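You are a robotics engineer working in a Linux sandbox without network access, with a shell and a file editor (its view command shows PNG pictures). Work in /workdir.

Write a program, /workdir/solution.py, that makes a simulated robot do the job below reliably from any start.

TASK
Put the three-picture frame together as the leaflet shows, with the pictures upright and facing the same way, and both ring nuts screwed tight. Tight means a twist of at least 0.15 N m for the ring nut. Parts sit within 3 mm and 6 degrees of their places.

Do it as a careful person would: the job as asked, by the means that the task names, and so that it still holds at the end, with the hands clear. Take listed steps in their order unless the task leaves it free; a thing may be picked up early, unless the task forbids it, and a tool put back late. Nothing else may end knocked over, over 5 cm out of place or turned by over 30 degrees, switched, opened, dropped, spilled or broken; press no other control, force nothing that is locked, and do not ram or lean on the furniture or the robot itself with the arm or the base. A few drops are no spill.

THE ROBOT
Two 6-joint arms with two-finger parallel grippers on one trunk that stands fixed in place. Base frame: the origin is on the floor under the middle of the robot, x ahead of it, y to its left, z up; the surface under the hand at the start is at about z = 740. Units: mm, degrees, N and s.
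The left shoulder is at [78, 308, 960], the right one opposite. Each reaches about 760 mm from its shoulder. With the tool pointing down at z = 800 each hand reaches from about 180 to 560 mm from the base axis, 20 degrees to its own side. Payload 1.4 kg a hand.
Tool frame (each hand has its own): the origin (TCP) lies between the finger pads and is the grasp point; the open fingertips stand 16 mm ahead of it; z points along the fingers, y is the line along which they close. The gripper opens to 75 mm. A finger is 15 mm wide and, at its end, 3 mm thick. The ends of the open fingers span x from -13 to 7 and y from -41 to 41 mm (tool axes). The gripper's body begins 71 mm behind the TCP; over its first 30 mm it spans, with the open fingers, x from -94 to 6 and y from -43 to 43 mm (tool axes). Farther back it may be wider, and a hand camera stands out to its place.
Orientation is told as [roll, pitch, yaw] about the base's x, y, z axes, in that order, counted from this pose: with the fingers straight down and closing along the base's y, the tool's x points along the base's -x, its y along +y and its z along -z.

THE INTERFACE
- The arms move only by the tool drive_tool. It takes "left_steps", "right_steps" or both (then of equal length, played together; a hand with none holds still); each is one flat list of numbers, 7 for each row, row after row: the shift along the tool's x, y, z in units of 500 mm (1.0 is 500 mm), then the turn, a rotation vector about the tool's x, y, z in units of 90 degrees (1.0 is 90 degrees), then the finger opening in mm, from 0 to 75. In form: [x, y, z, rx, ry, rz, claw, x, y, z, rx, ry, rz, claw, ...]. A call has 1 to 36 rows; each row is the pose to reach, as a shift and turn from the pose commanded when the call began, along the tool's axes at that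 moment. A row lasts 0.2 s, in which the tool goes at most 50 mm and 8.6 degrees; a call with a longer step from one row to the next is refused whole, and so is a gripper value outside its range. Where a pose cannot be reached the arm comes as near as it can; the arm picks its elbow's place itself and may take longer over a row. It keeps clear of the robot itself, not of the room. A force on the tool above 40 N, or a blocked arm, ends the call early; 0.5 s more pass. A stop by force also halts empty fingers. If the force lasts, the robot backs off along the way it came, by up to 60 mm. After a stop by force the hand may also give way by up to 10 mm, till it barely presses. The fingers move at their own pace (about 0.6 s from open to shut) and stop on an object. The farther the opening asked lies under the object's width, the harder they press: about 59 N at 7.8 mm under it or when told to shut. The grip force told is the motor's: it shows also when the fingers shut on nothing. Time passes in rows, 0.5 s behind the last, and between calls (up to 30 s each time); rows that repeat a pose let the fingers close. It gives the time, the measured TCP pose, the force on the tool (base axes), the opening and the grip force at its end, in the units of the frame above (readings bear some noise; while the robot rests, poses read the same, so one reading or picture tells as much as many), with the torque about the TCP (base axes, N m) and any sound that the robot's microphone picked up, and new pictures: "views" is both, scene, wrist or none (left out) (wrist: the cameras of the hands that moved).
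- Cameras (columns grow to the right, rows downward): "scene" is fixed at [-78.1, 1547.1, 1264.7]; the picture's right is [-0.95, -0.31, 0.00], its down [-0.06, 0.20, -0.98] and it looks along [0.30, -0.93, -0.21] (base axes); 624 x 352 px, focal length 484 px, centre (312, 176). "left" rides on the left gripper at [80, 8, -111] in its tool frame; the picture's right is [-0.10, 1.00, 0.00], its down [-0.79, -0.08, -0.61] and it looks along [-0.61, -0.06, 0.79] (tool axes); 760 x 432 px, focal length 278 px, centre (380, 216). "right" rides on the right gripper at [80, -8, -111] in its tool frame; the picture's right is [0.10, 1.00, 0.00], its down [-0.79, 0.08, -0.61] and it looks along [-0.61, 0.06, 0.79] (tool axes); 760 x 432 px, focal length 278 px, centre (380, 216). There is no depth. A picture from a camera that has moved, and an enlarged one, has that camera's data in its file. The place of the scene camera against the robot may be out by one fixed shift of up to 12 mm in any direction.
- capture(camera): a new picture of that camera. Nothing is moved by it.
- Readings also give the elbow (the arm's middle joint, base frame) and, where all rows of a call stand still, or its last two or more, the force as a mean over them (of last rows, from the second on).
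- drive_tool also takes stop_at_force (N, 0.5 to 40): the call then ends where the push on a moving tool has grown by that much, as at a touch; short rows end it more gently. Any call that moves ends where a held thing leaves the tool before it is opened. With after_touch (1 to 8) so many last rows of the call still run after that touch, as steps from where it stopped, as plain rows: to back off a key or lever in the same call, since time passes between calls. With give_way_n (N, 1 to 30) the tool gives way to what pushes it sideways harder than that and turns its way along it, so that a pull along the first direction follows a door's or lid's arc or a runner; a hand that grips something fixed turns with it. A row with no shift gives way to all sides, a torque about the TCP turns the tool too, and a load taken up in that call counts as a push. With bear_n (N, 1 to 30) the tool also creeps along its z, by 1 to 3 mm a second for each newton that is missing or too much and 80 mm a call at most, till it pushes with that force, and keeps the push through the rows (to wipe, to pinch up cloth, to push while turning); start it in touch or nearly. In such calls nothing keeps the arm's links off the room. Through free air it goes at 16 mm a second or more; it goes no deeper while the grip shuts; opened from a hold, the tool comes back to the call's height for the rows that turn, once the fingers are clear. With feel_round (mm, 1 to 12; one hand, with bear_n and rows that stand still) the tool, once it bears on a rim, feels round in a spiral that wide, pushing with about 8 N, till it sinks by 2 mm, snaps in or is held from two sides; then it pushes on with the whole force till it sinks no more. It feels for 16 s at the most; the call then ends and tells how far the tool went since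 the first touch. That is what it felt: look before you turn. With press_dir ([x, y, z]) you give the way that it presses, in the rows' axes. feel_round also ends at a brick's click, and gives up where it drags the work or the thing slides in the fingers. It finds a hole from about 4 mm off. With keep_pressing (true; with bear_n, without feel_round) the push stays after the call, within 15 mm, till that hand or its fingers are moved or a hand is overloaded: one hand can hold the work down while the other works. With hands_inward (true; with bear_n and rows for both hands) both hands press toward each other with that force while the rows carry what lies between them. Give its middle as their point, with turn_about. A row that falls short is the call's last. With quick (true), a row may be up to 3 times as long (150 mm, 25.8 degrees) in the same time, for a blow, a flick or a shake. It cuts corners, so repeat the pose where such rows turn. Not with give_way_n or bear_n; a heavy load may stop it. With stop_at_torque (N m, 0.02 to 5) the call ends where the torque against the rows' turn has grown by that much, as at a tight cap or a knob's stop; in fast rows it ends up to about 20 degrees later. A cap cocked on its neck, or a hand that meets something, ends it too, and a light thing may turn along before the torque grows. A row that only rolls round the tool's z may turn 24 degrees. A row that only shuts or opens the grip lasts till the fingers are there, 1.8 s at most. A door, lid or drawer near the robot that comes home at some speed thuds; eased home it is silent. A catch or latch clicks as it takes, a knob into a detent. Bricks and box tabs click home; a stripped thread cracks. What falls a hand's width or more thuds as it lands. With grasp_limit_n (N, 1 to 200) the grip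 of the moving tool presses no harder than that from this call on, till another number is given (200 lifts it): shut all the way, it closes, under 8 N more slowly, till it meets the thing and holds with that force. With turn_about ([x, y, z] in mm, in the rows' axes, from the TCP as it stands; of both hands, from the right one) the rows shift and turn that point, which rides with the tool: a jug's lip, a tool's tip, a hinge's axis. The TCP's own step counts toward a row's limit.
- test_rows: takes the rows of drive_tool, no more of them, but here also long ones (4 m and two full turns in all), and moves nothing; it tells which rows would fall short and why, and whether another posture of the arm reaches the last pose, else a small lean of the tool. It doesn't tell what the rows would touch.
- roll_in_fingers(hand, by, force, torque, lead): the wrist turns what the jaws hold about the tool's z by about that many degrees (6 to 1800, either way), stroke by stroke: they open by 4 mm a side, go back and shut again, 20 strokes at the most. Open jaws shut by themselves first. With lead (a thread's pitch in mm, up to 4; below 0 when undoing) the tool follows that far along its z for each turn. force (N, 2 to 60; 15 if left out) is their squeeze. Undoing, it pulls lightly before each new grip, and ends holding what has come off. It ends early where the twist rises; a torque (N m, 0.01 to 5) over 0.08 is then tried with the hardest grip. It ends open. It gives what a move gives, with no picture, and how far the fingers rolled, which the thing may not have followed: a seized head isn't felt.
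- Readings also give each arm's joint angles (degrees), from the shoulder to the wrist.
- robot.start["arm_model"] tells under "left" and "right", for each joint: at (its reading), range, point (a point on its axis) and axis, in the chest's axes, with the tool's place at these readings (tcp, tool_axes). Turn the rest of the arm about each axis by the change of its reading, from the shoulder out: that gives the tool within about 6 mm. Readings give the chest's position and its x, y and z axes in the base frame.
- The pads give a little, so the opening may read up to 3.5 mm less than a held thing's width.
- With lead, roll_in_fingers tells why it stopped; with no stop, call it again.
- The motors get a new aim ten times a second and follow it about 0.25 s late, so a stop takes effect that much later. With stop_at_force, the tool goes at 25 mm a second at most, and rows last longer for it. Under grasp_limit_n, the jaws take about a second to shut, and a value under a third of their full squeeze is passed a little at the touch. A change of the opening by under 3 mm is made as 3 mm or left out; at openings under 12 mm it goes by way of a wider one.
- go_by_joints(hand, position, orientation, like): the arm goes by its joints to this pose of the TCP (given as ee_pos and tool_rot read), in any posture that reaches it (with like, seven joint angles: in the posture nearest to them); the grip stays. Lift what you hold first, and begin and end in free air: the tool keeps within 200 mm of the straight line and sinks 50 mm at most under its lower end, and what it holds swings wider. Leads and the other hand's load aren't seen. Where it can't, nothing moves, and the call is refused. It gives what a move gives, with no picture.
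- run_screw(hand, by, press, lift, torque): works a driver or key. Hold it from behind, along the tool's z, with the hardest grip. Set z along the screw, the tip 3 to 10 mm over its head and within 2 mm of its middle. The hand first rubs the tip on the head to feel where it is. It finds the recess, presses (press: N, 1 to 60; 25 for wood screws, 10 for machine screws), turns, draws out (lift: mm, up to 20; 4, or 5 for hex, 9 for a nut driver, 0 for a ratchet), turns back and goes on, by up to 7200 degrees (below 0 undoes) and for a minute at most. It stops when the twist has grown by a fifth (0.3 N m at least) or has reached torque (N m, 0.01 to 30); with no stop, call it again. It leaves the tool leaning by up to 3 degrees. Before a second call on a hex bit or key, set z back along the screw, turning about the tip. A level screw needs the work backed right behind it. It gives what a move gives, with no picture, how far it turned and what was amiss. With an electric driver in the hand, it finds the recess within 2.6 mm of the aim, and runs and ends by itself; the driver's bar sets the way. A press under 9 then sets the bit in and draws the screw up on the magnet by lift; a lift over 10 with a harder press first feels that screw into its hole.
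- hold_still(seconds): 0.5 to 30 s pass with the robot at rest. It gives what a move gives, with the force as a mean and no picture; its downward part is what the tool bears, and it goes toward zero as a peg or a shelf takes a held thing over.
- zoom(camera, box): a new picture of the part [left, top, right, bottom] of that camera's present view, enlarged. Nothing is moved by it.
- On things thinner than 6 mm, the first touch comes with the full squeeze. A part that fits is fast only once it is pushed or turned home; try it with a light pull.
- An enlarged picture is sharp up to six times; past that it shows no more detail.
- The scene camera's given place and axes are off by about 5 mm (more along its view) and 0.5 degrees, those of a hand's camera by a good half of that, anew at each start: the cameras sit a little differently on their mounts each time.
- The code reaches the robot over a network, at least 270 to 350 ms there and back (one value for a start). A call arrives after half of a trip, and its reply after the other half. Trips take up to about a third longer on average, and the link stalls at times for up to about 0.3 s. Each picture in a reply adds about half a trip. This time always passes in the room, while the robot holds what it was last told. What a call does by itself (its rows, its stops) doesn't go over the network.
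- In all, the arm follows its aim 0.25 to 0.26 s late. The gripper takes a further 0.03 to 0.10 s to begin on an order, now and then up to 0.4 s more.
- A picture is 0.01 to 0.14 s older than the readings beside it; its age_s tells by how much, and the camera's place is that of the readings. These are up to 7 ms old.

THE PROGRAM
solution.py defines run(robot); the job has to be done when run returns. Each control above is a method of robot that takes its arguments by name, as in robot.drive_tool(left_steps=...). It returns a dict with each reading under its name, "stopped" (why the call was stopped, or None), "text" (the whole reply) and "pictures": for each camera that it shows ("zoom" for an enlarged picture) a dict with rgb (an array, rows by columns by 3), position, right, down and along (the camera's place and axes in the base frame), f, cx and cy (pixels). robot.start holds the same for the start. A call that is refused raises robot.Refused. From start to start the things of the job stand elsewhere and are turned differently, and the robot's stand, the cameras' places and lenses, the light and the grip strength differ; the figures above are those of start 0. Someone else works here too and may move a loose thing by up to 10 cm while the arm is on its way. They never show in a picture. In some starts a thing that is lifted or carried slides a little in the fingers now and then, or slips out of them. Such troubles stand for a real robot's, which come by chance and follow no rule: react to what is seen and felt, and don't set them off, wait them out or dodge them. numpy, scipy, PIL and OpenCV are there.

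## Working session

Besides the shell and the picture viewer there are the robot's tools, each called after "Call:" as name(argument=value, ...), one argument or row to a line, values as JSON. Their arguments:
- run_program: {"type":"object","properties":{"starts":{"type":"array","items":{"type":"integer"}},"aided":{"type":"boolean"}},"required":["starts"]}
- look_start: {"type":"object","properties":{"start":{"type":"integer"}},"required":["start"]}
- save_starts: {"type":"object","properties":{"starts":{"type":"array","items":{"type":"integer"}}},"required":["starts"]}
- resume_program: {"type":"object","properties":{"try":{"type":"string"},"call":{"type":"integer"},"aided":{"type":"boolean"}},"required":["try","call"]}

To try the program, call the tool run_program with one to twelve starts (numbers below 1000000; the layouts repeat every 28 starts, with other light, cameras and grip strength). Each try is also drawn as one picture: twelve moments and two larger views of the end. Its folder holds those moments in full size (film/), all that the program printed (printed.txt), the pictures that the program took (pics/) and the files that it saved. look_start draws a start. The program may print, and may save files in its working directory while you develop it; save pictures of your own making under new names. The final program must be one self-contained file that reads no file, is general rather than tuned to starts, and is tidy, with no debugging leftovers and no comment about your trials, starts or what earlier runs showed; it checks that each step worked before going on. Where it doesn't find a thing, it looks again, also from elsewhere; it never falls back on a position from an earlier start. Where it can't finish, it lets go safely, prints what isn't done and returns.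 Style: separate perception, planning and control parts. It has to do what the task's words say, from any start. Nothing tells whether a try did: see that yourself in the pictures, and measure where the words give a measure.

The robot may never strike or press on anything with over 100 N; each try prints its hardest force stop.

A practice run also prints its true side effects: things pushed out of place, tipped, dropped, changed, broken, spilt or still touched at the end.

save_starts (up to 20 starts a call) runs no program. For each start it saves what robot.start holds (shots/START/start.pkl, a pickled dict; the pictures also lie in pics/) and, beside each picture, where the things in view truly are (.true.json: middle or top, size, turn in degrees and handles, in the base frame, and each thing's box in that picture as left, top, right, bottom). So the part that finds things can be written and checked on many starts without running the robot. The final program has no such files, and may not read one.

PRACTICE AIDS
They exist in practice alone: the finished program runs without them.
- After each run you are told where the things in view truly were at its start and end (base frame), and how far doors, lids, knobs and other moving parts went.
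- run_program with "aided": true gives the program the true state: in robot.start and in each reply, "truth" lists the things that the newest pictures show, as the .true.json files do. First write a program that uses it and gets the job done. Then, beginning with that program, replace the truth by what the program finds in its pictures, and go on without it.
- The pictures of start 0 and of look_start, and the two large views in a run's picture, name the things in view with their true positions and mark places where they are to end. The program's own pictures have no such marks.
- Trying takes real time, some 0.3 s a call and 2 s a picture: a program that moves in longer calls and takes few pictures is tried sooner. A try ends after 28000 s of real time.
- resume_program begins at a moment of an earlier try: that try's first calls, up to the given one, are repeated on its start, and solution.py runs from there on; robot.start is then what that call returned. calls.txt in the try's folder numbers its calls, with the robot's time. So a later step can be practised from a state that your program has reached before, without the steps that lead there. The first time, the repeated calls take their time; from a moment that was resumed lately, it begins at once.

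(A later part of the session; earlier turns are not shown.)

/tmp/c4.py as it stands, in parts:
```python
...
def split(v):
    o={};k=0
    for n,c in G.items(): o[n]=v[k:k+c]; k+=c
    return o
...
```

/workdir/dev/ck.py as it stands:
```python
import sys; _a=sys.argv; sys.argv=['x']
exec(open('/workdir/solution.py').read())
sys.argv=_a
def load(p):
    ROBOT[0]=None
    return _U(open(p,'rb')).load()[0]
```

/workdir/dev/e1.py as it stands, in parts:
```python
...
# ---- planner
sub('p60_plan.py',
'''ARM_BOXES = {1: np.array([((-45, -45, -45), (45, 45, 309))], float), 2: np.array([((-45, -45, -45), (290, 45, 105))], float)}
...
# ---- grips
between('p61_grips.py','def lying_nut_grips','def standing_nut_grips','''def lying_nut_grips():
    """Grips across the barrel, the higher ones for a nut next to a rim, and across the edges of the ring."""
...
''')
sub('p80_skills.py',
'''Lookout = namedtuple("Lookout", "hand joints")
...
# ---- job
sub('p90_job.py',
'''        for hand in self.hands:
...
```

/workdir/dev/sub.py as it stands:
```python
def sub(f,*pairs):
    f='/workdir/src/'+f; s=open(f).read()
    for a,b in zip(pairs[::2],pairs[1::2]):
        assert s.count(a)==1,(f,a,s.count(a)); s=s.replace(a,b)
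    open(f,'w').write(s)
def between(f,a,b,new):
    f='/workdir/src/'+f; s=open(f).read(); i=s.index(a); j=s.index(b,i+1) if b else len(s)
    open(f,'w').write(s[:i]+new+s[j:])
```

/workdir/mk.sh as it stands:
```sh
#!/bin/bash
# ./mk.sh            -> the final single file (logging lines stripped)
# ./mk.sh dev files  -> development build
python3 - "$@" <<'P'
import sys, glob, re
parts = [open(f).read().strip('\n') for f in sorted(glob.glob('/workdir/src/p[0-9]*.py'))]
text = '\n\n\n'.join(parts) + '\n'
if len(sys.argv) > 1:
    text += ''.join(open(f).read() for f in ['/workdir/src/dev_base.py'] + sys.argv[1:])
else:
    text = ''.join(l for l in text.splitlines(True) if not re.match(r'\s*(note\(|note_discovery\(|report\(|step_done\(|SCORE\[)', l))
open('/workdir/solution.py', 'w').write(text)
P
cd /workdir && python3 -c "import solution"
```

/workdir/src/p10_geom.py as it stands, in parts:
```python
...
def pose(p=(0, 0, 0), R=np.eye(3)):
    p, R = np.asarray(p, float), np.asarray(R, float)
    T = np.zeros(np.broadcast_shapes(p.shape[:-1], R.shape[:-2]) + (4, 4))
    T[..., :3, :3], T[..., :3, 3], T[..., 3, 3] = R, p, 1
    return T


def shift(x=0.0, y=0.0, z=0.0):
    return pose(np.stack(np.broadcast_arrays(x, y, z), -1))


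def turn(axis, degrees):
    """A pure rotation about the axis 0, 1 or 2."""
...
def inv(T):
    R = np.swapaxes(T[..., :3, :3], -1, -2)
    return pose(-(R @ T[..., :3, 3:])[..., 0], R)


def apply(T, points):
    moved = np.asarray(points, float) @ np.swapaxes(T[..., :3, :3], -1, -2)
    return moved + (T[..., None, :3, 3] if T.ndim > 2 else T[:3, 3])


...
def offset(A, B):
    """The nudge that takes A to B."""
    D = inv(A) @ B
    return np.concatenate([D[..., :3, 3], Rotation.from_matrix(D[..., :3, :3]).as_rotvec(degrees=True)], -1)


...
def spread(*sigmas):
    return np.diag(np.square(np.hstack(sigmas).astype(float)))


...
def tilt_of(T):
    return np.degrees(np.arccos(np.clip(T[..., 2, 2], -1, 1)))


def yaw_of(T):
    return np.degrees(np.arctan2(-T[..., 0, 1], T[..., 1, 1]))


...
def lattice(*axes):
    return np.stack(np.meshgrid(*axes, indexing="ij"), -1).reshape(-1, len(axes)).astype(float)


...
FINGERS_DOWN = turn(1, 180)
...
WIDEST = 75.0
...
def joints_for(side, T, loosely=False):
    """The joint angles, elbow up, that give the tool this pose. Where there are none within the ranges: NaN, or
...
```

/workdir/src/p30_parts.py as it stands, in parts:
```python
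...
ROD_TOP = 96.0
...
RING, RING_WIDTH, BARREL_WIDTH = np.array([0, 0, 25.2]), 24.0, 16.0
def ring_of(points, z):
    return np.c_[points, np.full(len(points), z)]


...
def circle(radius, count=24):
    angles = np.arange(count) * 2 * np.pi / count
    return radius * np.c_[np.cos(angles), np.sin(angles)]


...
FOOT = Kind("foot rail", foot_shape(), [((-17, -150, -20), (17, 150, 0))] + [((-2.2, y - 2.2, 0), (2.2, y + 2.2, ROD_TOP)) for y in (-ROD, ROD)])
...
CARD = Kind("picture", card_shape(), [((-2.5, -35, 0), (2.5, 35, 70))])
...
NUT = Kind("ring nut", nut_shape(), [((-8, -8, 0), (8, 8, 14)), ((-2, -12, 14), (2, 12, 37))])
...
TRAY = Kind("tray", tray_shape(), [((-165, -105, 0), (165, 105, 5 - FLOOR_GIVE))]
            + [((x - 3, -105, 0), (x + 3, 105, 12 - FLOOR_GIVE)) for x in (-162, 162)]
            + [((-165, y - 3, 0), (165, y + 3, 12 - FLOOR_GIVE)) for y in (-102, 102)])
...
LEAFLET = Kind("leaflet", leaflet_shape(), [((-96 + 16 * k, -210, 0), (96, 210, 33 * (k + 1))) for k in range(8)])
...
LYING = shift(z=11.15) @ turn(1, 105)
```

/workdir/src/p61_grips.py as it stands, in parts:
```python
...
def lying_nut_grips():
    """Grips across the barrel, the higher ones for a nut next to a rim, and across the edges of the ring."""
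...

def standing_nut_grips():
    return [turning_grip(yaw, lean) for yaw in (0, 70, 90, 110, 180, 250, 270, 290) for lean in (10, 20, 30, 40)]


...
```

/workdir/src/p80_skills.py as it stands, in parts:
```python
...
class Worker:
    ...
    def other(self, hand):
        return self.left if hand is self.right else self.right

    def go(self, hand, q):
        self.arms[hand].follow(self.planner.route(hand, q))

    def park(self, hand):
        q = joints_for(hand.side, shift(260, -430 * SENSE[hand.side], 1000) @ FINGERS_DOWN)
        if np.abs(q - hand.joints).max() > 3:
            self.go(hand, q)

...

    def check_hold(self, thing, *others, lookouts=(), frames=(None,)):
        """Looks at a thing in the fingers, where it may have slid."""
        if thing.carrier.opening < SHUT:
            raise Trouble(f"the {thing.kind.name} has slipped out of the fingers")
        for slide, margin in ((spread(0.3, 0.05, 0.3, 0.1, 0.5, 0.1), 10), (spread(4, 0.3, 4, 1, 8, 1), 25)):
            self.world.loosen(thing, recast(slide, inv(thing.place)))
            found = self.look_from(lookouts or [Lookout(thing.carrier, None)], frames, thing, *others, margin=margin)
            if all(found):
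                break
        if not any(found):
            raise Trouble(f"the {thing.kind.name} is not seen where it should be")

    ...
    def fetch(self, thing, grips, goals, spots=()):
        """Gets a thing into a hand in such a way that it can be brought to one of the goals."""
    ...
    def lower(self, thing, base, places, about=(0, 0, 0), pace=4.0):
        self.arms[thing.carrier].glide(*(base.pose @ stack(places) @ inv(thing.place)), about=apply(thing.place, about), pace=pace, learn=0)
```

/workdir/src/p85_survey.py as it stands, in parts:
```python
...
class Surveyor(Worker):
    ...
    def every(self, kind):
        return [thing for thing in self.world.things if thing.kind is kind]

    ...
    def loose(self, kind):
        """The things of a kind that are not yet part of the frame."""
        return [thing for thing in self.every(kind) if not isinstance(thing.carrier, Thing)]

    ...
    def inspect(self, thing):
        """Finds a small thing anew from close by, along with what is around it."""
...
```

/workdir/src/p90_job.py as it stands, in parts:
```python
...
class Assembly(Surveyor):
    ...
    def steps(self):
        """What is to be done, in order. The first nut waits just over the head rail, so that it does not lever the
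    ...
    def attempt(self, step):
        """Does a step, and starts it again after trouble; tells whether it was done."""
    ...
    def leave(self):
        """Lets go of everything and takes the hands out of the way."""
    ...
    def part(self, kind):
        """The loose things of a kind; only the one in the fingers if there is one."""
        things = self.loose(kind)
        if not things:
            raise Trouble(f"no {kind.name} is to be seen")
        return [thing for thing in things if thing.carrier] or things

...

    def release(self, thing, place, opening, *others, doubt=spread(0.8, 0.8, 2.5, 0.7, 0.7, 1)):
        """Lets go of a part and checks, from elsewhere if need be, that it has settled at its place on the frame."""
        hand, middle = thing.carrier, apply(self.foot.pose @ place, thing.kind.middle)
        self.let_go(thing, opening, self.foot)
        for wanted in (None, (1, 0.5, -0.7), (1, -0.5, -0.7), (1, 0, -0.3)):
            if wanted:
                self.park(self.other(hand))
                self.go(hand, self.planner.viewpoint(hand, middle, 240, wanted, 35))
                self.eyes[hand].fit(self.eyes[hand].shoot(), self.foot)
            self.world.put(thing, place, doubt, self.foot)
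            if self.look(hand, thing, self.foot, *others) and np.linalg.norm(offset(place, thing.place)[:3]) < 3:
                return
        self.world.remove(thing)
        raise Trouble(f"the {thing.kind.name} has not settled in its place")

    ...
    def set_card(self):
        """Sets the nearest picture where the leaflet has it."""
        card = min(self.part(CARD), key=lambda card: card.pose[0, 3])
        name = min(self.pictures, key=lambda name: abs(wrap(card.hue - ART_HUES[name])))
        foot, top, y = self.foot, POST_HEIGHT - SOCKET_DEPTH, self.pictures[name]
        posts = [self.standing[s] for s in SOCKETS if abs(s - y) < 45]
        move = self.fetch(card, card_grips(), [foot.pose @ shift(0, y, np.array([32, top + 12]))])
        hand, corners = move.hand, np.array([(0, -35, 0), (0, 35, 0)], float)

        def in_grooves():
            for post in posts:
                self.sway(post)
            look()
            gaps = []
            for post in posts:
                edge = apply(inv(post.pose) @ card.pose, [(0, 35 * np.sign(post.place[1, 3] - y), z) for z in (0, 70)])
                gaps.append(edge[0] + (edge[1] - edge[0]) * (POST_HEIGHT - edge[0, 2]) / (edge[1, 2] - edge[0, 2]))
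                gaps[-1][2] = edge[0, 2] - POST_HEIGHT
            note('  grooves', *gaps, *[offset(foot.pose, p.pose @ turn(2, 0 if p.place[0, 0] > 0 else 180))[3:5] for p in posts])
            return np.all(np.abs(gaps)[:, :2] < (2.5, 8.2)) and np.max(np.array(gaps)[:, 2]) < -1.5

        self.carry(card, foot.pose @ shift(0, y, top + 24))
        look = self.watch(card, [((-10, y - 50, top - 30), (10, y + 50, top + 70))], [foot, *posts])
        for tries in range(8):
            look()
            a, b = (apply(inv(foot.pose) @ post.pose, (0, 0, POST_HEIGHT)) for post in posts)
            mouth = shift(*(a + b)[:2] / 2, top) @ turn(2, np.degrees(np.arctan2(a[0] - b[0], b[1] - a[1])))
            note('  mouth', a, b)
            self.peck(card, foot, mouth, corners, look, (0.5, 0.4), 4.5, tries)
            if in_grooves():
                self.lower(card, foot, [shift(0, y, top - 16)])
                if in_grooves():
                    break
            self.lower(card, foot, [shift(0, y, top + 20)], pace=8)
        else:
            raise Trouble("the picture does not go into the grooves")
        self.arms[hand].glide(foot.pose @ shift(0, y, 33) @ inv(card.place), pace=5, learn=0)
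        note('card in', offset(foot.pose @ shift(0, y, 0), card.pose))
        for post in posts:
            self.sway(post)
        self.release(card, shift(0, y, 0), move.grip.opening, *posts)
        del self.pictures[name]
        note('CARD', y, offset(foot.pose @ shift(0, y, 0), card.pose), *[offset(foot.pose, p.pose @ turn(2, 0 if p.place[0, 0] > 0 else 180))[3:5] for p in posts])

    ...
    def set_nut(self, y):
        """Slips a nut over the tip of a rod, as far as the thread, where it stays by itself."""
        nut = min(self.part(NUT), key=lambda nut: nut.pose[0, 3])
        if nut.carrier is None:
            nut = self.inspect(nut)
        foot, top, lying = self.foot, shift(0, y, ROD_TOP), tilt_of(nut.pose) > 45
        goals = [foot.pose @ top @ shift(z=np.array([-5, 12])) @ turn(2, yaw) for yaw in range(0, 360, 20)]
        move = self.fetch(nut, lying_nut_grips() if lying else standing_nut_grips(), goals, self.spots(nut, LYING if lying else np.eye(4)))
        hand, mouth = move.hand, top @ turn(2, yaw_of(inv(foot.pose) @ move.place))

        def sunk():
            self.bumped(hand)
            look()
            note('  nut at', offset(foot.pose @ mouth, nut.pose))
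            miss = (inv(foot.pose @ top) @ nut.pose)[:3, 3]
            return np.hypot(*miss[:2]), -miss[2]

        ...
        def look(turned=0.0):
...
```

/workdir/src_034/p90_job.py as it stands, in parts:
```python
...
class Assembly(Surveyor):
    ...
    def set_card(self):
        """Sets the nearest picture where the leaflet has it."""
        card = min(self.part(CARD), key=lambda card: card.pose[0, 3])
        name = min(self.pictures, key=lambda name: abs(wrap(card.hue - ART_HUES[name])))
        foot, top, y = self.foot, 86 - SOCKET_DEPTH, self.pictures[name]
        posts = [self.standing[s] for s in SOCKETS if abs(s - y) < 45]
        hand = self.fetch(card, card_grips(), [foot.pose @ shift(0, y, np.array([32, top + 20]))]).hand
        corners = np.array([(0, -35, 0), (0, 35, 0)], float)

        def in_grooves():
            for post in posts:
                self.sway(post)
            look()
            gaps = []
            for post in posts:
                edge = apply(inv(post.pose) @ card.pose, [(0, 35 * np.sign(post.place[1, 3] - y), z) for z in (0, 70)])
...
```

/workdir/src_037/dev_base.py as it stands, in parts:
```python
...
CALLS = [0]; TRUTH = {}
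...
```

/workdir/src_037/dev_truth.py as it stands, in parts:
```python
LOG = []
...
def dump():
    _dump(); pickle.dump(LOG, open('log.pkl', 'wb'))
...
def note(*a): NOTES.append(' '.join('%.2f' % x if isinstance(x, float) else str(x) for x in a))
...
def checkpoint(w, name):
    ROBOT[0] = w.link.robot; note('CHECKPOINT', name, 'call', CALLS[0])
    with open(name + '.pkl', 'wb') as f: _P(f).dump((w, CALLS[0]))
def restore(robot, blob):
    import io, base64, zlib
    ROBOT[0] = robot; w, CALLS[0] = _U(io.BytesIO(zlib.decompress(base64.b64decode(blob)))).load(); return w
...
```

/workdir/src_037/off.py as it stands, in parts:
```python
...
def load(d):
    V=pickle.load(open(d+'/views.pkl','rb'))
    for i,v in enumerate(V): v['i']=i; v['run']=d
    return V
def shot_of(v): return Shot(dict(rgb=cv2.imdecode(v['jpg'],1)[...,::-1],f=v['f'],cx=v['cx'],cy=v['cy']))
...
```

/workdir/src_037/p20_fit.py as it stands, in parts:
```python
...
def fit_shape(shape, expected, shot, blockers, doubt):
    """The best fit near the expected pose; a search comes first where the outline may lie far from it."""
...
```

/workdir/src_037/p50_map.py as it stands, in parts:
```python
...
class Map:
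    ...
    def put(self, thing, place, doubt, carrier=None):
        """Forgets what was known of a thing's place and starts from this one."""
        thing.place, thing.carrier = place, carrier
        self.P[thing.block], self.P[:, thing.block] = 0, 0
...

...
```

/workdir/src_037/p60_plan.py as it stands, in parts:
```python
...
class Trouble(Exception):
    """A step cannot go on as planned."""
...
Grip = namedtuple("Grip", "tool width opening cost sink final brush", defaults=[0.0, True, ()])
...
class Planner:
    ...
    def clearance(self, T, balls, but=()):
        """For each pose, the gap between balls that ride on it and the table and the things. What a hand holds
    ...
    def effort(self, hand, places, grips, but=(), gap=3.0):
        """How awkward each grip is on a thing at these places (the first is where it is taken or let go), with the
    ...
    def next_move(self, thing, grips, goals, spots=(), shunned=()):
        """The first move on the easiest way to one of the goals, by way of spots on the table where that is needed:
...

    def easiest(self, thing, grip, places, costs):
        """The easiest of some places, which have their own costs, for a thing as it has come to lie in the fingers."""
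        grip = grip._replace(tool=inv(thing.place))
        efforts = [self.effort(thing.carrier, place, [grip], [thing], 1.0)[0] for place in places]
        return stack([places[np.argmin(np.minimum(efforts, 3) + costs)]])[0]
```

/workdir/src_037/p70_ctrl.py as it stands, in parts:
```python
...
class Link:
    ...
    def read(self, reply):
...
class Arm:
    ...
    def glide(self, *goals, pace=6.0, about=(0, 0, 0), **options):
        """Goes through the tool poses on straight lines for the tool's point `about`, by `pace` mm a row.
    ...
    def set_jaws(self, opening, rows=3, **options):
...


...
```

```bash
cd /workdir && cat src/off.py | head -60; python3 src/off.py -p runs/038_start67 299 303 307 295
```

```text
import sys,pickle,glob
exec(''.join(open(f).read() for f in sorted(glob.glob('/workdir/src/p[0-9]*.py'))))
np.set_printoptions(precision=2,suppress=True,linewidth=200)
def load(d):
    V=pickle.load(open(d+'/views.pkl','rb'))
    for i,v in enumerate(V): v['i']=i; v['run']=d
    return V
def shot_of(v): return Shot(dict(rgb=cv2.imdecode(v['jpg'],1)[...,::-1],f=v['f'],cx=v['cx'],cy=v['cy']))
def shape_of(v):
    if v['name']=='fingers': return finger_shape(v['opening'])
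    return next(k for k in globals().values() if isinstance(k,Kind) and k.name==v['name']).shape
def draw(shot,shape,seen,bl,img=None,col=(0,255,0)):
    if img is None: img=np.ascontiguousarray(shot.rgb).copy()
    for e in shot.project(apply(seen,visible_pieces(shape,seen,shot,bl,8)[0])):
        cv2.line(img,tuple(np.rint(e[0]*16).astype(int)),tuple(np.rint(e.mean(0)*16).astype(int)),col,1,cv2.LINE_AA,4)
    return img
def tile(ims,cols,name='view/a.png',scale=1):
    h=max(i.shape[0] for i in ims); w=max(i.shape[1] for i in ims)
    m=np.zeros((h*((len(ims)+cols-1)//cols),w*cols,3),np.uint8)
    for k,i in enumerate(ims): m[k//cols*h:k//cols*h+i.shape[0],k%cols*w:k%cols*w+i.shape[1]]=i
    cv2.imwrite(name,cv2.resize(m,None,fx=scale,fy=scale,interpolation=cv2.INTER_AREA)[...,::-1])
def picture(V,i,expected=False,plain=False):
    v=V[i]; sh=shot_of(v); img=np.ascontiguousarray(sh.rgb).copy()
    for u in V:
        if u['call']==v['call'] and not plain:
            if expected: draw(sh,shape_of(u),u['expected'],u['blockers'],img,(255,0,255))
            draw(sh,shape_of(u),u['seen'],u['blockers'],img,(0,255,0) if u['found'] else (255,0,0))
    img=np.ascontiguousarray(img[::-1,::-1]); cv2.putText(img,'v%d'%i,(4,18),0,.6,(255,0,255),2); return img
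def bundle(make,G,free,views,rounds=3,give=1.0,tight=0.3):
    G=dict(G); nf=len(free)
    for it in range(rounds):
        H=np.zeros((nf,nf)); b=np.zeros(nf); tot=[]; sup=[]
        for v in views:
            sh=make(G,v); shs=[make({**G,k:G[k]+1e-3},v) for k in free]
            shot=v.setdefault('shot',None) or shot_of(v); v['shot']=shot; S=v.get('spread',np.eye(6)*25)
            f=refine(sh,v['seen'],shot,v['blockers'],S,v.get('prior',v['seen']),(give,0.5)); v['seen']=seen=f.seen; sup.append(f.support); v['support']=f.support
            pc,ti=visible_pieces(sh,seen,shot,v['blockers'])
            if len(pc)<8: continue
            ends=shot.project(apply(seen,pc)); n=outward(ends); per=shot.f/apply(seen,pc.mean(1))[:,2]
            wh,st=edge_candidates(shot,ends,ti,int(np.clip(2*np.median(per),3,30))); noise=np.hypot(.35,.08*per)
            w=st*np.exp(-.5*(wh/((5 if it<rounds-2 else 3)*noise[:,None]))**2); k=w.argmax(1); i=np.arange(len(k)); r=wh[i,k]; w=w[i,k]/noise**2
            J=np.zeros((len(r),nf+6)); J[:,-6:]=pixel_jacobian(shot,seen,pc.mean(1),n)
            for j,s2 in enumerate(shs):
                p2,_=visible_pieces(s2,seen,shot,v['blockers'])
                if len(p2)==len(pc): J[:,j]=np.clip(((shot.project(apply(seen,p2)).mean(1)-ends.mean(1))*n).sum(1)/1e-3,-30,30)
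            tot.append(np.sqrt((w*r*r/per**2).sum()/w.sum()))
            A=J.T@(w[:,None]*J); c=J.T@(w*r); Si=np.linalg.inv(S); K=np.linalg.inv(A[-6:,-6:]+Si); c6=c[-6:]+Si@offset(seen,v.get('prior',seen))
            H+=A[:-6,:-6]-A[:-6,-6:]@K@A[-6:,:-6]; b+=c[:-6]-A[:-6,-6:]@K@c6
        H+=np.eye(nf)*tight; x=np.linalg.solve(H,b); sd=np.sqrt(np.diag(np.linalg.inv(H)))
        for j,k in enumerate(free): G[k]+=x[j]
        if it in(0,rounds-1): print('rms mm %.3f sup %.3f'%(np.mean(tot),np.mean(sup)),' '.join('%s=%.2f(%.2f)'%(k,G[k],sd[j]) for j,k in enumerate(free)))
    return G
if __name__=='__main__' and sys.argv[0].endswith('off.py'):
    a=sys.argv[1:]; flags=[x for x in a if x[0]=='-']; a=[x for x in a if x[0]!='-']; V=load(a[0]); ids=[int(x) for x in a[1:]]
    tile([picture(V,i,'-e' in flags,'-p' in flags) for i in ids],1 if len(ids)==1 else 2 if len(ids)<=4 else 3,scale=1 if len(ids)==1 else 0.9 if len(ids)<=4 else 0.62)
```

View /workdir/view/a.png

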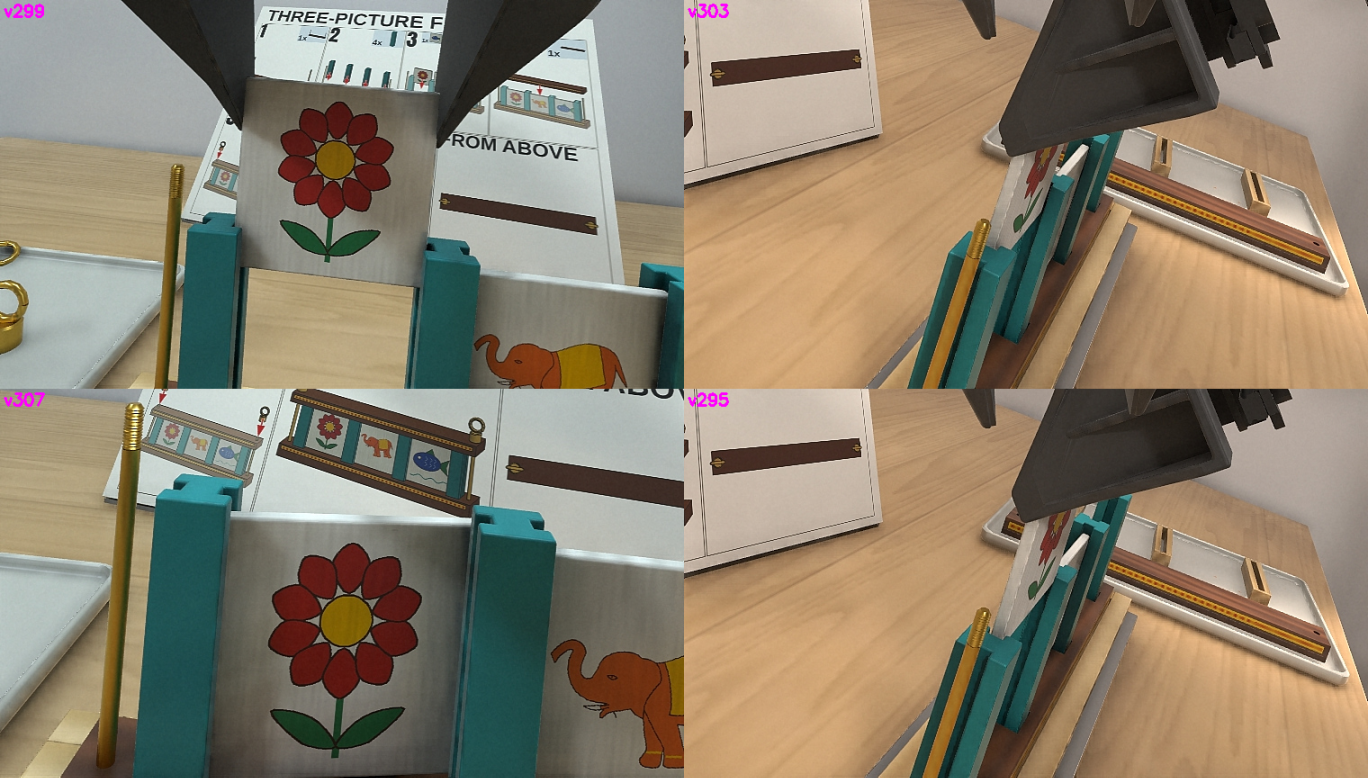

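```bash
cd /workdir && cat > dev/t10.py <<'E'
exec(open('src/off.py').read().split("if __name__")[0])
import re
for d in sorted(glob.glob('runs/03[78]_start*')):
    L=open(d+'/notes.txt').read().split('\n'); V=load(d)
    for i,l in enumerate(L):
        if l.startswith('CARD'):
            v=V[int(L[i-1].split()[0][1:])]; sh=shot_of(v)
            f=fit_shape(CARD.shape,v['expected'],sh,v['blockers'],spread(3,1.2,4,1.5,2,5))
            print(d[5:],v['i'],'%.2f/%d'%(v['support'],0),'%.2f/%d'%(f.support,f.pieces),offset(v['expected'],f.seen))
E
python3 dev/t10.py | awk '{print}' | cut -c1-100
```

```text
037_start29 238 0.90/0 0.90/24 [-0.29  0.    0.98  0.32 -1.04  0.08]
037_start29 395 0.92/0 0.95/33 [-2.98  0.06  4.42 -0.14 -3.33 -0.98]
037_start29 456 0.94/0 0.95/33 [-0.32  0.    1.4   0.03 -1.42 -0.15]
037_start31 317 0.98/0 0.98/40 [-0.14 -0.01  1.73  0.25 -0.81  0.33]
037_start31 418 0.75/0 0.82/24 [ 0.1   0.   -1.23  0.12  0.96  0.22]
037_start31 479 0.98/0 0.98/26 [-0.17 -0.    0.84 -0.21 -0.67 -1.11]
037_start40 238 0.95/0 0.95/34 [-1.2  -0.    3.47  0.01 -1.81 -0.11]
037_start40 315 0.95/0 0.97/33 [-3.09  0.    4.48 -0.22 -2.94  0.34]
037_start40 369 0.90/0 0.90/23 [-0.01 -0.    0.1   0.11 -0.09  0.16]
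037_start42 279 0.96/0 0.97/33 [-2.08  0.01  3.4  -0.23 -2.1   0.1 ]
037_start42 340 0.90/0 0.96/31 [-1.    0.01  2.14 -0.01 -4.16 -0.32]
037_start42 410 0.88/0 0.88/24 [-0.02  0.    0.27 -0.33 -0.19 -0.96]
037_start43 276 0.91/0 0.92/26 [-0.2  -0.    0.54 -0.11 -0.51 -0.24]
037_start43 409 0.98/0 0.99/32 [-1.38  0.01  2.39  0.07 -2.49 -0.41]
037_start43 488 0.90/0 0.91/25 [-0.07 -0.   -0.01 -0.11 -0.09  0.13]
037_start44 237 0.95/0 0.94/24 [ 0.18  0.    0.78  0.43 -0.17  0.44]
037_start44 298 0.88/0 0.93/34 [-2.19 -0.    3.96 -0.01 -2.29 -0.08]
037_start44 367 0.80/0 0.79/24 [-0.03  0.   -0.39  0.31  0.19  0.76]
037_start46 191 0.98/0 0.98/36 [ 0.14 -0.    1.18  0.17 -0.99 -0.39]
037_start46 252 0.97/0 0.98/33 [-1.91  0.03  2.77 -0.33 -2.18 -0.49]
037_start46 314 0.98/0 0.98/36 [ 0.36 -0.    0.95  0.11 -1.09 -0.33]
037_start47 203 0.99/0 0.99/5 [-0.08 -0.    1.51  0.11 -0.04 -0.75]
037_start47 256 0.93/0 1.00/10 [-0.07 -0.01 -1.41  0.06 -0.08 -0.24]
037_start47 326 0.95/0 0.96/35 [-0.41 -0.    1.89  0.15 -1.42 -0.11]
038_start56 221 0.92/0 0.92/27 [ 0.1   0.   -0.16  0.17  0.21  0.73]
038_start56 274 0.95/0 0.95/24 [ 0.11 -0.   -0.35 -0.43  0.41 -1.13]
038_start56 351 0.88/0 0.92/34 [-0.01  0.    1.34 -0.16 -0.91 -0.47]
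038_start58 254 0.98/0 0.98/36 [-0.43 -0.    2.34  0.   -1.16  0.  ]
038_start58 316 0.96/0 0.96/36 [-0.59  0.01  2.55 -0.2  -1.39  0.08]
038_start58 378 0.98/0 0.98/36 [-0.7  -0.01  2.34  0.19 -1.16 -0.06]
038_start60 253 0.95/0 0.95/36 [-1.18  0.01  2.27 -0.11 -1.65 -0.17]
038_start60 314 0.94/0 0.95/33 [-2.15  0.03  3.06 -0.26 -2.54 -0.41]
038_start60 391 0.97/0 0.95/33 [-1.65  0.01  3.4  -0.07 -2.11 -0.29]
038_start62 284 0.75/0 0.73/21 [ 1.05  0.01 -1.62 -0.01  6.33  0.14]
038_start62 353 0.65/0 0.67/26 [-1.55  0.17  1.96 -3.16 -4.68 -4.49]
038_start62 422 0.94/0 0.95/32 [-2.05  0.04  3.   -0.34 -3.52 -0.35]
038_start63 210 0.98/0 0.98/34 [-0.03  0.01  1.32 -0.29 -1.37 -0.12]
038_start63 287 0.98/0 0.99/32 [-1.54  0.02  2.72 -0.21 -2.1  -0.12]
038_start63 340 0.99/0 0.99/31 [-1.67  0.01  2.19 -0.07 -2.09 -0.41]
038_start67 254 0.91/0 0.94/33 [-0.75 -0.01  2.24 -0.14 -1.8  -0.02]
038_start67 307 0.89/0 0.86/21 [ 0.09  0.1   2.91 -1.62 -1.38  7.8 ]
038_start67 382 0.86/0 0.90/33 [-0.21  0.    1.23  0.1  -1.63 -0.05]
038_start69 227 0.98/0 0.99/36 [ 0.27 -0.    0.7   0.15 -0.99 -0.35]
038_start69 329 0.98/0 0.99/33 [-0.8   0.01  2.86 -0.19 -2.16 -0.  ]
038_start69 390 0.99/0 0.99/36 [-0.35 -0.01  1.2   0.14 -1.    0.47]
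038_start73 256 0.98/0 0.99/26 [-0.01  0.    0.62  0.18 -0.99  0.28]
038_start73 325 0.97/0 0.98/24 [-1.84  0.01  2.7   0.12 -3.54 -0.06]
038_start73 403 0.99/0 0.99/35 [-0.09 -0.    1.04  0.06 -1.16 -0.2 ]
```

```bash
cd /workdir && W=150 ./nt 038_start63 | awk '/DONE.*running down/,0' | grep -v 'ORIENT' | grep 'nut\|TROUBLE' | head -20; W=150 ./nt 038_start62 | grep -B3 -A3 TROUBLE; grep -B4 TROUBLE runs/038_start62/notes.txt | cut -c1-140; cat dev/t9.py
```

```text
DONE c545 t1030 running down the right ring nut
D v524 l ring nut score 0.79  sup [0.82 0.82 0.82] 49 at 673,79 tilt 11 dz -4 true 10
move ring nut inf left lean 73 24.00 [522.19 8.99 868.00] True
TROUBLE c549 no way was found to take the ring nut
D v541 l ring nut score 0.43 LOST sup [0.23 0.22 0.20] 34 at 682,121 tilt 18 dz -2 true 49
D v542 l ring nut score 0.31 LOST sup [0.47 0.43 0.43] 44 at 271,-194 tilt 10 dz 6 true 256
D v547 l ring nut score 0.60  sup [0.81 0.81 0.80] 35 at 673,82 tilt 11 dz -5 true 11
D v573 l ring nut score 0.70  sup [0.83 0.83 0.83] 48 at 673,79 tilt 11 dz -4 true 10
move ring nut inf left lean 73 24.00 [521.48 9.43 868.05] True
TROUBLE c576 no way was found to take the ring nut
D v590 l ring nut score 0.42 LOST sup [0.27 0.25 0.23] 22 at 682,121 tilt 13 dz 5 true 49
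D v591 l ring nut score 0.34 LOST sup [0.42 0.42 0.42] 44 at 268,-194 tilt 13 dz 6 true 259
D v593 l ring nut score 0.28 LOST sup [0.41 0.40 0.36] 35 at 259,-44 tilt 10 dz 5 true 342
D v597 l ring nut score 0.66  sup [0.79 0.79 0.77] 36 at 673,82 tilt 10 dz -3 true 11
D v623 l ring nut score 0.72  sup [0.85 0.85 0.84] 48 at 673,82 tilt 11 dz -4 true 11
move ring nut inf left lean 73 24.00 [520.97 9.68 868.08] True
TROUBLE c604 no way was found to take the ring nut
D v640 l ring nut score 0.41 LOST sup [0.20 0.19 0.18] 33 at 679,124 tilt 16 dz 1 true 51
D v641 l ring nut score 0.31 LOST sup [0.43 0.42 0.42] 44 at 271,-191 tilt 12 dz 7 true 257
D v643 l ring nut score 0.25  sup [0.56 0.43 0.38] 18 at 259,-44 tilt 16 dz 6 true 342
take head rail right miss [-0.98 1.23 -0.35 0.17 -0.01 0.18] width 33.70
put down 5 [0.28 1.61 -0.75]
move head rail 1.01 left lean 40 34.00 [519.79 22.23 846.97] True
TROUBLE c422 the head rail is not where it was
ORIENT left False 0.94/41 0.74/12 0.89/15 0.92/6 0.82/12
ORIENT left False 0.94/41 0.74/12 0.89/15 0.92/6 0.82/12
D v441 l leaflet score 0.85  sup [1.00] 21 at 780,60 tilt 3 dz -1 
  v427 r head rail z1.0 sup 0.88 33  [0.65 2.41 -3.10 -1.27 0.10 -0.33] sd [1.50 1.90 1.60 2.30 2.30 2.20] 0.1s
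move head rail 1.01 left lean 40 34.00 [519.79 22.23 846.97] True
  v428 l head rail z1.0 sup 0.23 30 LOST [-4.03 -0.41 3.08 0.18 -0.10 0.22] sd [1.60 2.30 1.80 0.70 2.20 0.40] 0.1s
  v429 l head rail z1.0 sup 0.90 25 LOST [-27.07 -8.62 0.30 0.04 2.62 -0.04] sd [3.40 3.80 3.50 3.10 3.70 3.00] 0.2s
TROUBLE c422 the head rail is not where it was
exec(open('/workdir/dev/ck.py').read())
def fmt(m): return '%.2f %s L%.0f w%.0f c%.2f%s'%(m.cost,m.hand.side[0],180-tilt_of(m.grip.tool),m.grip.width,m.grip.cost,'' if m.final else ' via(%d,%d)'%tuple(m.place[:2,3]))
import glob,re
for r in sorted(glob.glob('runs/03[35]_*')):
    c=[l.split()[1] for l in open(r+'/notes.txt') if l.startswith('DONE') and 'head' in l]
    if not c: continue
    j=load(f'{r}/{c[0]}.pkl'); out=[]; t0=time.process_time()
    for y,nut in zip((-ROD,ROD),sorted(j.loose(NUT),key=lambda n:n.pose[0,3])):
        lying=tilt_of(nut.pose)>45; goals=[j.foot.pose@shift(0,y,ROD_TOP)@shift(z=np.array([-5,12]))@turn(2,yaw) for yaw in range(0,360,20)]
        spots=j.spots(nut,LYING if lying else np.eye(4))
        for _ in range(4):
            m=j.planner.next_move(nut,lying_nut_grips() if lying else standing_nut_grips(),goals,spots); out.append(fmt(m))
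            if m.final or not np.isfinite(m.cost): break
            nut.place=m.place
        j.world.remove(nut); out.append('||')
    print(r[5:],' > '.join(out),'%.0fs'%(time.process_time()-t0))
```

```bash
cd /workdir && ls runs/038_start63/*.pkl | tr '\n' ' '; cat > dev/t11.py <<'E'
exec(open('/workdir/dev/ck.py').read())
j=load('runs/038_start63/c545.pkl')
for t in j.world.things:
    if t.kind in (LEAFLET,TRAY,NUT,FOOT): print(t.kind.name,t.pose[:3,3],yaw_of(t.pose),tilt_of(t.pose))
nut=j.loose(NUT)[0]; G=lying_nut_grips(); P=j.planner
print(nut.pose)
def table(but,label):
    for h in j.hands:
        e=P.effort(h,nut.pose,G,[nut]+but); k=np.argsort(e)[:4]
        print(label,h.side,np.isfinite(e).sum(),[('%.2f'%e[i],'%.2f'%G[i].cost,G[i].width,'lean %.0f'%(180-tilt_of(nut.pose@G[i].tool))) for i in k if np.isfinite(e[i])])
table([], 'all'); table(j.every(LEAFLET),'no leaflet'); table(j.every(TRAY),'no tray'); table(j.world.things,'none')
E
python3 dev/t11.py; grep 'move ring\|TROUBLE\|DONE.*nut' runs/034_start7/notes.txt; python3 src/off.py -p runs/038_start63 520 524
```

```text
runs/038_start63/c130.pkl runs/038_start63/c176.pkl runs/038_start63/c224.pkl runs/038_start63/c267.pkl runs/038_start63/c312.pkl runs/038_start63/c344.pkl runs/038_start63/c403.pkl runs/038_start63/c466.pkl runs/038_start63/c53.pkl runs/038_start63/c545.pkl runs/038_start63/c84.pkl runs/038_start63/log.pkl runs/038_start63/views.pkl foot rail [521.23 -132.28 777.08] -0.335852420492633 0.10141421814119564
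leaflet [866.77 -10.25 739.96] -3.518284812784132 0.32080943058651645
tray [507.81 188.67 740.07] -0.3415439052922307 0.03990947339240681
ring nut [681.07 83.36 752.94] -155.38315707381557 102.65655962945675
tray [515.67 -466.43 740.05] 0.28531834331870787 0.02433751372279502
ring nut [520.48 -273.21 864.69] 70.5478566454625 0.18466271993055486
[[0.13 0.41 -0.90 681.07]
 [0.24 -0.90 -0.37 83.36]
 [-0.96 -0.17 -0.22 752.94]
 [0.00 0.00 0.00 1.00]]
all left 0 []
all right 0 []
no leaflet left 0 []
no leaflet right 0 []
no tray left 2 [('1.04', '0.45', 17.875, 'lean 42'), ('2.68', '0.67', 19.75, 'lean 41')]
no tray right 0 []
none left 4 [('0.86', '0.37', 16.0, 'lean 44'), ('1.04', '0.45', 17.875, 'lean 42'), ('1.60', '0.45', 17.875, 'lean 46'), ('2.68', '0.67', 19.75, 'lean 41')]
none right 0 []
```

View /workdir/view/a.png

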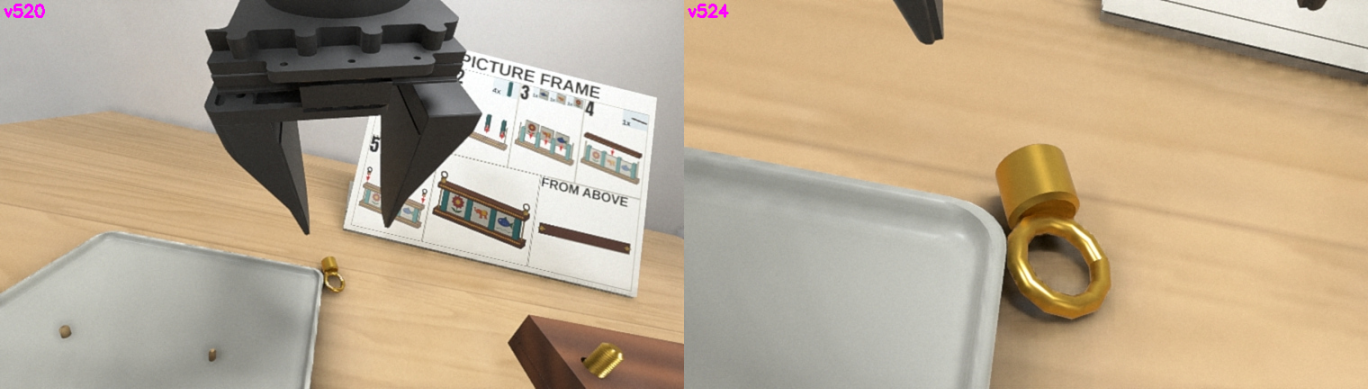

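```bash
cd /workdir && cat blob.sh; python3 - <<'E'
import sys; sys.path.insert(0,'dev')
from sub import *
sub('p61_grips.py', 'def standing_nut_grips():', '''def ring_hooks():
    """The shut hand with its lowest fingertip in the ring of a lying nut."""
    hooks = []
    for yaw, lean, roll in itertools.product(range(0, 360, 15), (15, 30, 42, 55), (-60, 0, 60)):
        tool = turn(2, yaw) @ turn(1, -lean) @ turn(2, roll) @ FINGERS_DOWN
        tips = apply(tool, lattice((-5, 7), (-3, 3), 16))
        lowest = np.r_[tips[tips[:, 2] < tips[:, 2].min() + 5, :2].mean(0), tips[:, 2].min()]
        tool = inv(LYING) @ pose(apply(LYING, RING) * (1, 1, 0) - lowest) @ tool
        hooks.append(Grip(tool, 0.0, 0, ((lean - 30) ** 2 + roll ** 2 / 4) / 3000, 1.0, False))
    return hooks


def standing_nut_grips():''')
sub('p60_plan.py', '    def easiest(self, thing', '''    def best_drag(self, nut, grips, length=55.0):
        """The hand, the hook and the level way that leave a lying nut, trailing by its ring, easiest to grip."""
        hands, hooks, options = list(self.world.hands.values()), ring_hooks(), []
        rest = pose(apply(LYING, RING) * (-1, -1, 0)) @ LYING
        ground, outline = nut.pose @ inv(rest), ring_of(ring_of(circle(12, 16), 4), 0)
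        for heading in range(0, 360, 30):
            way = length * turn(2, heading)[:3, 0]
            path = pose(np.outer(np.linspace(0, 1, 20), way))
            trailing = pose(ground[:3, 3] + 0.9 * way) @ turn(2, heading) @ rest
            after = min((self.effort(hand, trailing, grips, [nut]) + [grip.cost for grip in grips]).min() for hand in hands)
            rubbing = np.mean(self.clearance(path @ ground, outline, [nut]) < 0)
            for hand in hands:
                costs = self.effort(hand, path[::6] @ nut.pose, hooks, [nut], 1.0) + [hook.cost for hook in hooks]
                options.append((costs.min() + min(after, 3) + 5 * rubbing, hand, hooks[costs.argmin()], way))
                note('   drag', heading, hand.side, costs.min(), after, rubbing, 180 - tilt_of(nut.pose @ hooks[costs.argmin()].tool))
        cost, hand, hook, way = min(options, key=lambda option: option[0])
        if not np.isfinite(cost):
            raise Trouble("the ring nut is out of reach")
        return hand, hook, way

    def easiest(self, thing''')
sub('p80_skills.py', '    def check_hold(self', '''    def drag(self, nut, grips):
        """Hooks the fingertips into the ring of a lying nut that is hard to grip, and draws it into the open."""
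        hand, hook, way = self.planner.best_drag(nut, grips)
        arm = self.arms[hand]
        self.park(self.other(hand))
        arm.set_jaws(0, 1)
        self.go(hand, hand.joints_for(shift(z=35) @ nut.pose @ hook.tool))
        for height in (22, 16, -hook.sink):
            if not self.look(hand, nut, margin=15) and height > 20:
                raise Trouble("the ring nut is not where it was")
            arm.glide(shift(z=height) @ nut.pose @ hook.tool, learn=0.7 * (height > 0))
            note('  hook', height, hand.pose[:3, 3] - (nut.pose @ hook.tool)[:3, 3])
        arm.glide(pose(way) @ shift(z=-hook.sink) @ nut.pose @ hook.tool, pace=4, learn=0)
        note('  dragged', way, hand.pose[:3, 3] - (nut.pose @ hook.tool)[:3, 3])
        self.world.put(nut, pose(way) @ nut.pose, spread([10] * 3, [30] * 3))
        arm.glide(shift(z=35) @ hand.pose, pace=8, learn=0)
        arm.set_jaws(WIDEST, 1)

    def check_hold(self''')
between('p90_job.py', '        nut = min(self.part(NUT), key', '        hand, mouth = move.hand', '''        foot, top = self.foot, shift(0, y, ROD_TOP)
        goals = [foot.pose @ top @ shift(z=np.array([-5, 12])) @ turn(2, yaw) for yaw in range(0, 360, 20)]
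        nut = min(self.part(NUT), key=lambda nut: nut.pose[0, 3])
        if nut.carrier is None:
            nut = self.inspect(nut)
        lying = tilt_of(nut.pose) > 45
        grips, spots = (lying_nut_grips(), self.spots(nut, LYING)) if lying else (standing_nut_grips(), self.spots(nut))
        if lying and nut.carrier is None and self.planner.next_move(nut, grips, goals, spots, self.shunned).cost > 2.2:
            self.drag(nut, grips)
            nut = self.inspect(nut)
        move = self.fetch(nut, grips, goals, spots)
''')
sub('p90_job.py',
"        def in_grooves():", "        def in_grooves(depth):",
"np.max(np.array(gaps)[:, 2]) < -1.5", "np.max(np.array(gaps)[:, 2]) < -depth",
"""            if in_grooves():
                self.lower(card, foot, [shift(0, y, top - 16)])
                if in_grooves():
""", """            if in_grooves(1.0):
                self.lower(card, foot, [shift(0, y, top - 19)])
                if in_grooves(8.0):
""",
"        self.arms[hand].glide(foot.pose @ shift(0, y, 33) @ inv(card.place), pace=5, learn=0)\n", "",
"hand, corners = move.hand, np.array([(0, -35, 0), (0, 35, 0)], float)", "corners = np.array([(0, -35, 0), (0, 35, 0)], float)",
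"np.array([32, top + 12])", "np.array([top - 22, top + 12])",
'''"""Sets the nearest picture where the leaflet has it."""''', '''"""Leads the nearest picture into the grooves where the leaflet has it, and lets it slide home."""''',
"doubt=spread(0.8, 0.8, 2.5, 0.7, 0.7, 1)):", "doubt=spread(0.8, 0.8, 2.5, 0.7, 0.7, 3)):",
"""            if self.look(hand, thing, self.foot, *others) and np.linalg.norm(offset(place, thing.place)[:3]) < 3:
                return
""", """            if self.look(hand, thing, self.foot, *others):
                miss = offset(place, thing.place)
                if np.linalg.norm(miss[:3]) < 3 and (np.abs(miss[3:]).max() < 4 or thing.kind is NUT):
                    return
""")
E
cat > src/dev_resume.py <<'E'
def step_done(job, name):
    note('DONE c%d' % CALLS[0], 't%d' % LOG[-1]['t'], name); checkpoint(job, 'c%d' % CALLS[0]); NOTES.pop(); dump()
def run(robot):
    try:
        job = restore(robot, BLOB); job.link.read(robot.start)
        for name, step in job.steps()[FIRST:LAST]:
            if not job.attempt(step): print('not done', name); break
            step_done(job, name)
        job.leave()
    except Exception: traceback.print_exc(); note('CRASH', traceback.format_exc()[-300:])
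    finally: dump()
E
./mk.sh src/dev_truth.py src/dev_full.py; cat > dev/t12.py <<'E'
exec(open('/workdir/dev/ck.py').read())
j=load('runs/038_start63/c545.pkl')
nut=j.loose(NUT)[0]; t0=time.process_time()
h,hook,way=j.planner.best_drag(nut,lying_nut_grips()); print('\n'.join(n for n in NOTES if 'left' in n)); print(h.side,way,hook.cost,h.joints_for(nut.pose@hook.tool),time.process_time()-t0)
E
python3 dev/t12.py
```

```text
#!/bin/bash
python3 -c "
import base64,zlib,sys
print('BLOB = %r' % base64.b64encode(zlib.compress(open('$1','rb').read(),9)).decode())" > src/dev_blob.py
   drag 0 left 1.65 0.87 0.10 45.61
   drag 30 left inf 1.20 0.15 19.63
   drag 60 left inf inf 0.85 19.63
   drag 90 left inf 1.45 1.00 19.63
   drag 120 left inf 1.07 0.55 19.63
   drag 150 left inf 0.40 0.95 19.63
   drag 180 left 0.56 0.52 0.40 45.61
   drag 210 left 0.47 0.49 0.05 46.85
   drag 240 left 0.49 0.79 0.05 46.85
   drag 270 left 1.11 0.56 0.05 46.85
   drag 300 left 1.30 0.59 0.05 45.61
   drag 330 left 1.86 1.04 0.05 45.61
left [-47.63 -27.50 0.00] 0.20833333333333334 [22.28 66.05 64.04 4.46 95.02 -0.19] 1.297183699
```

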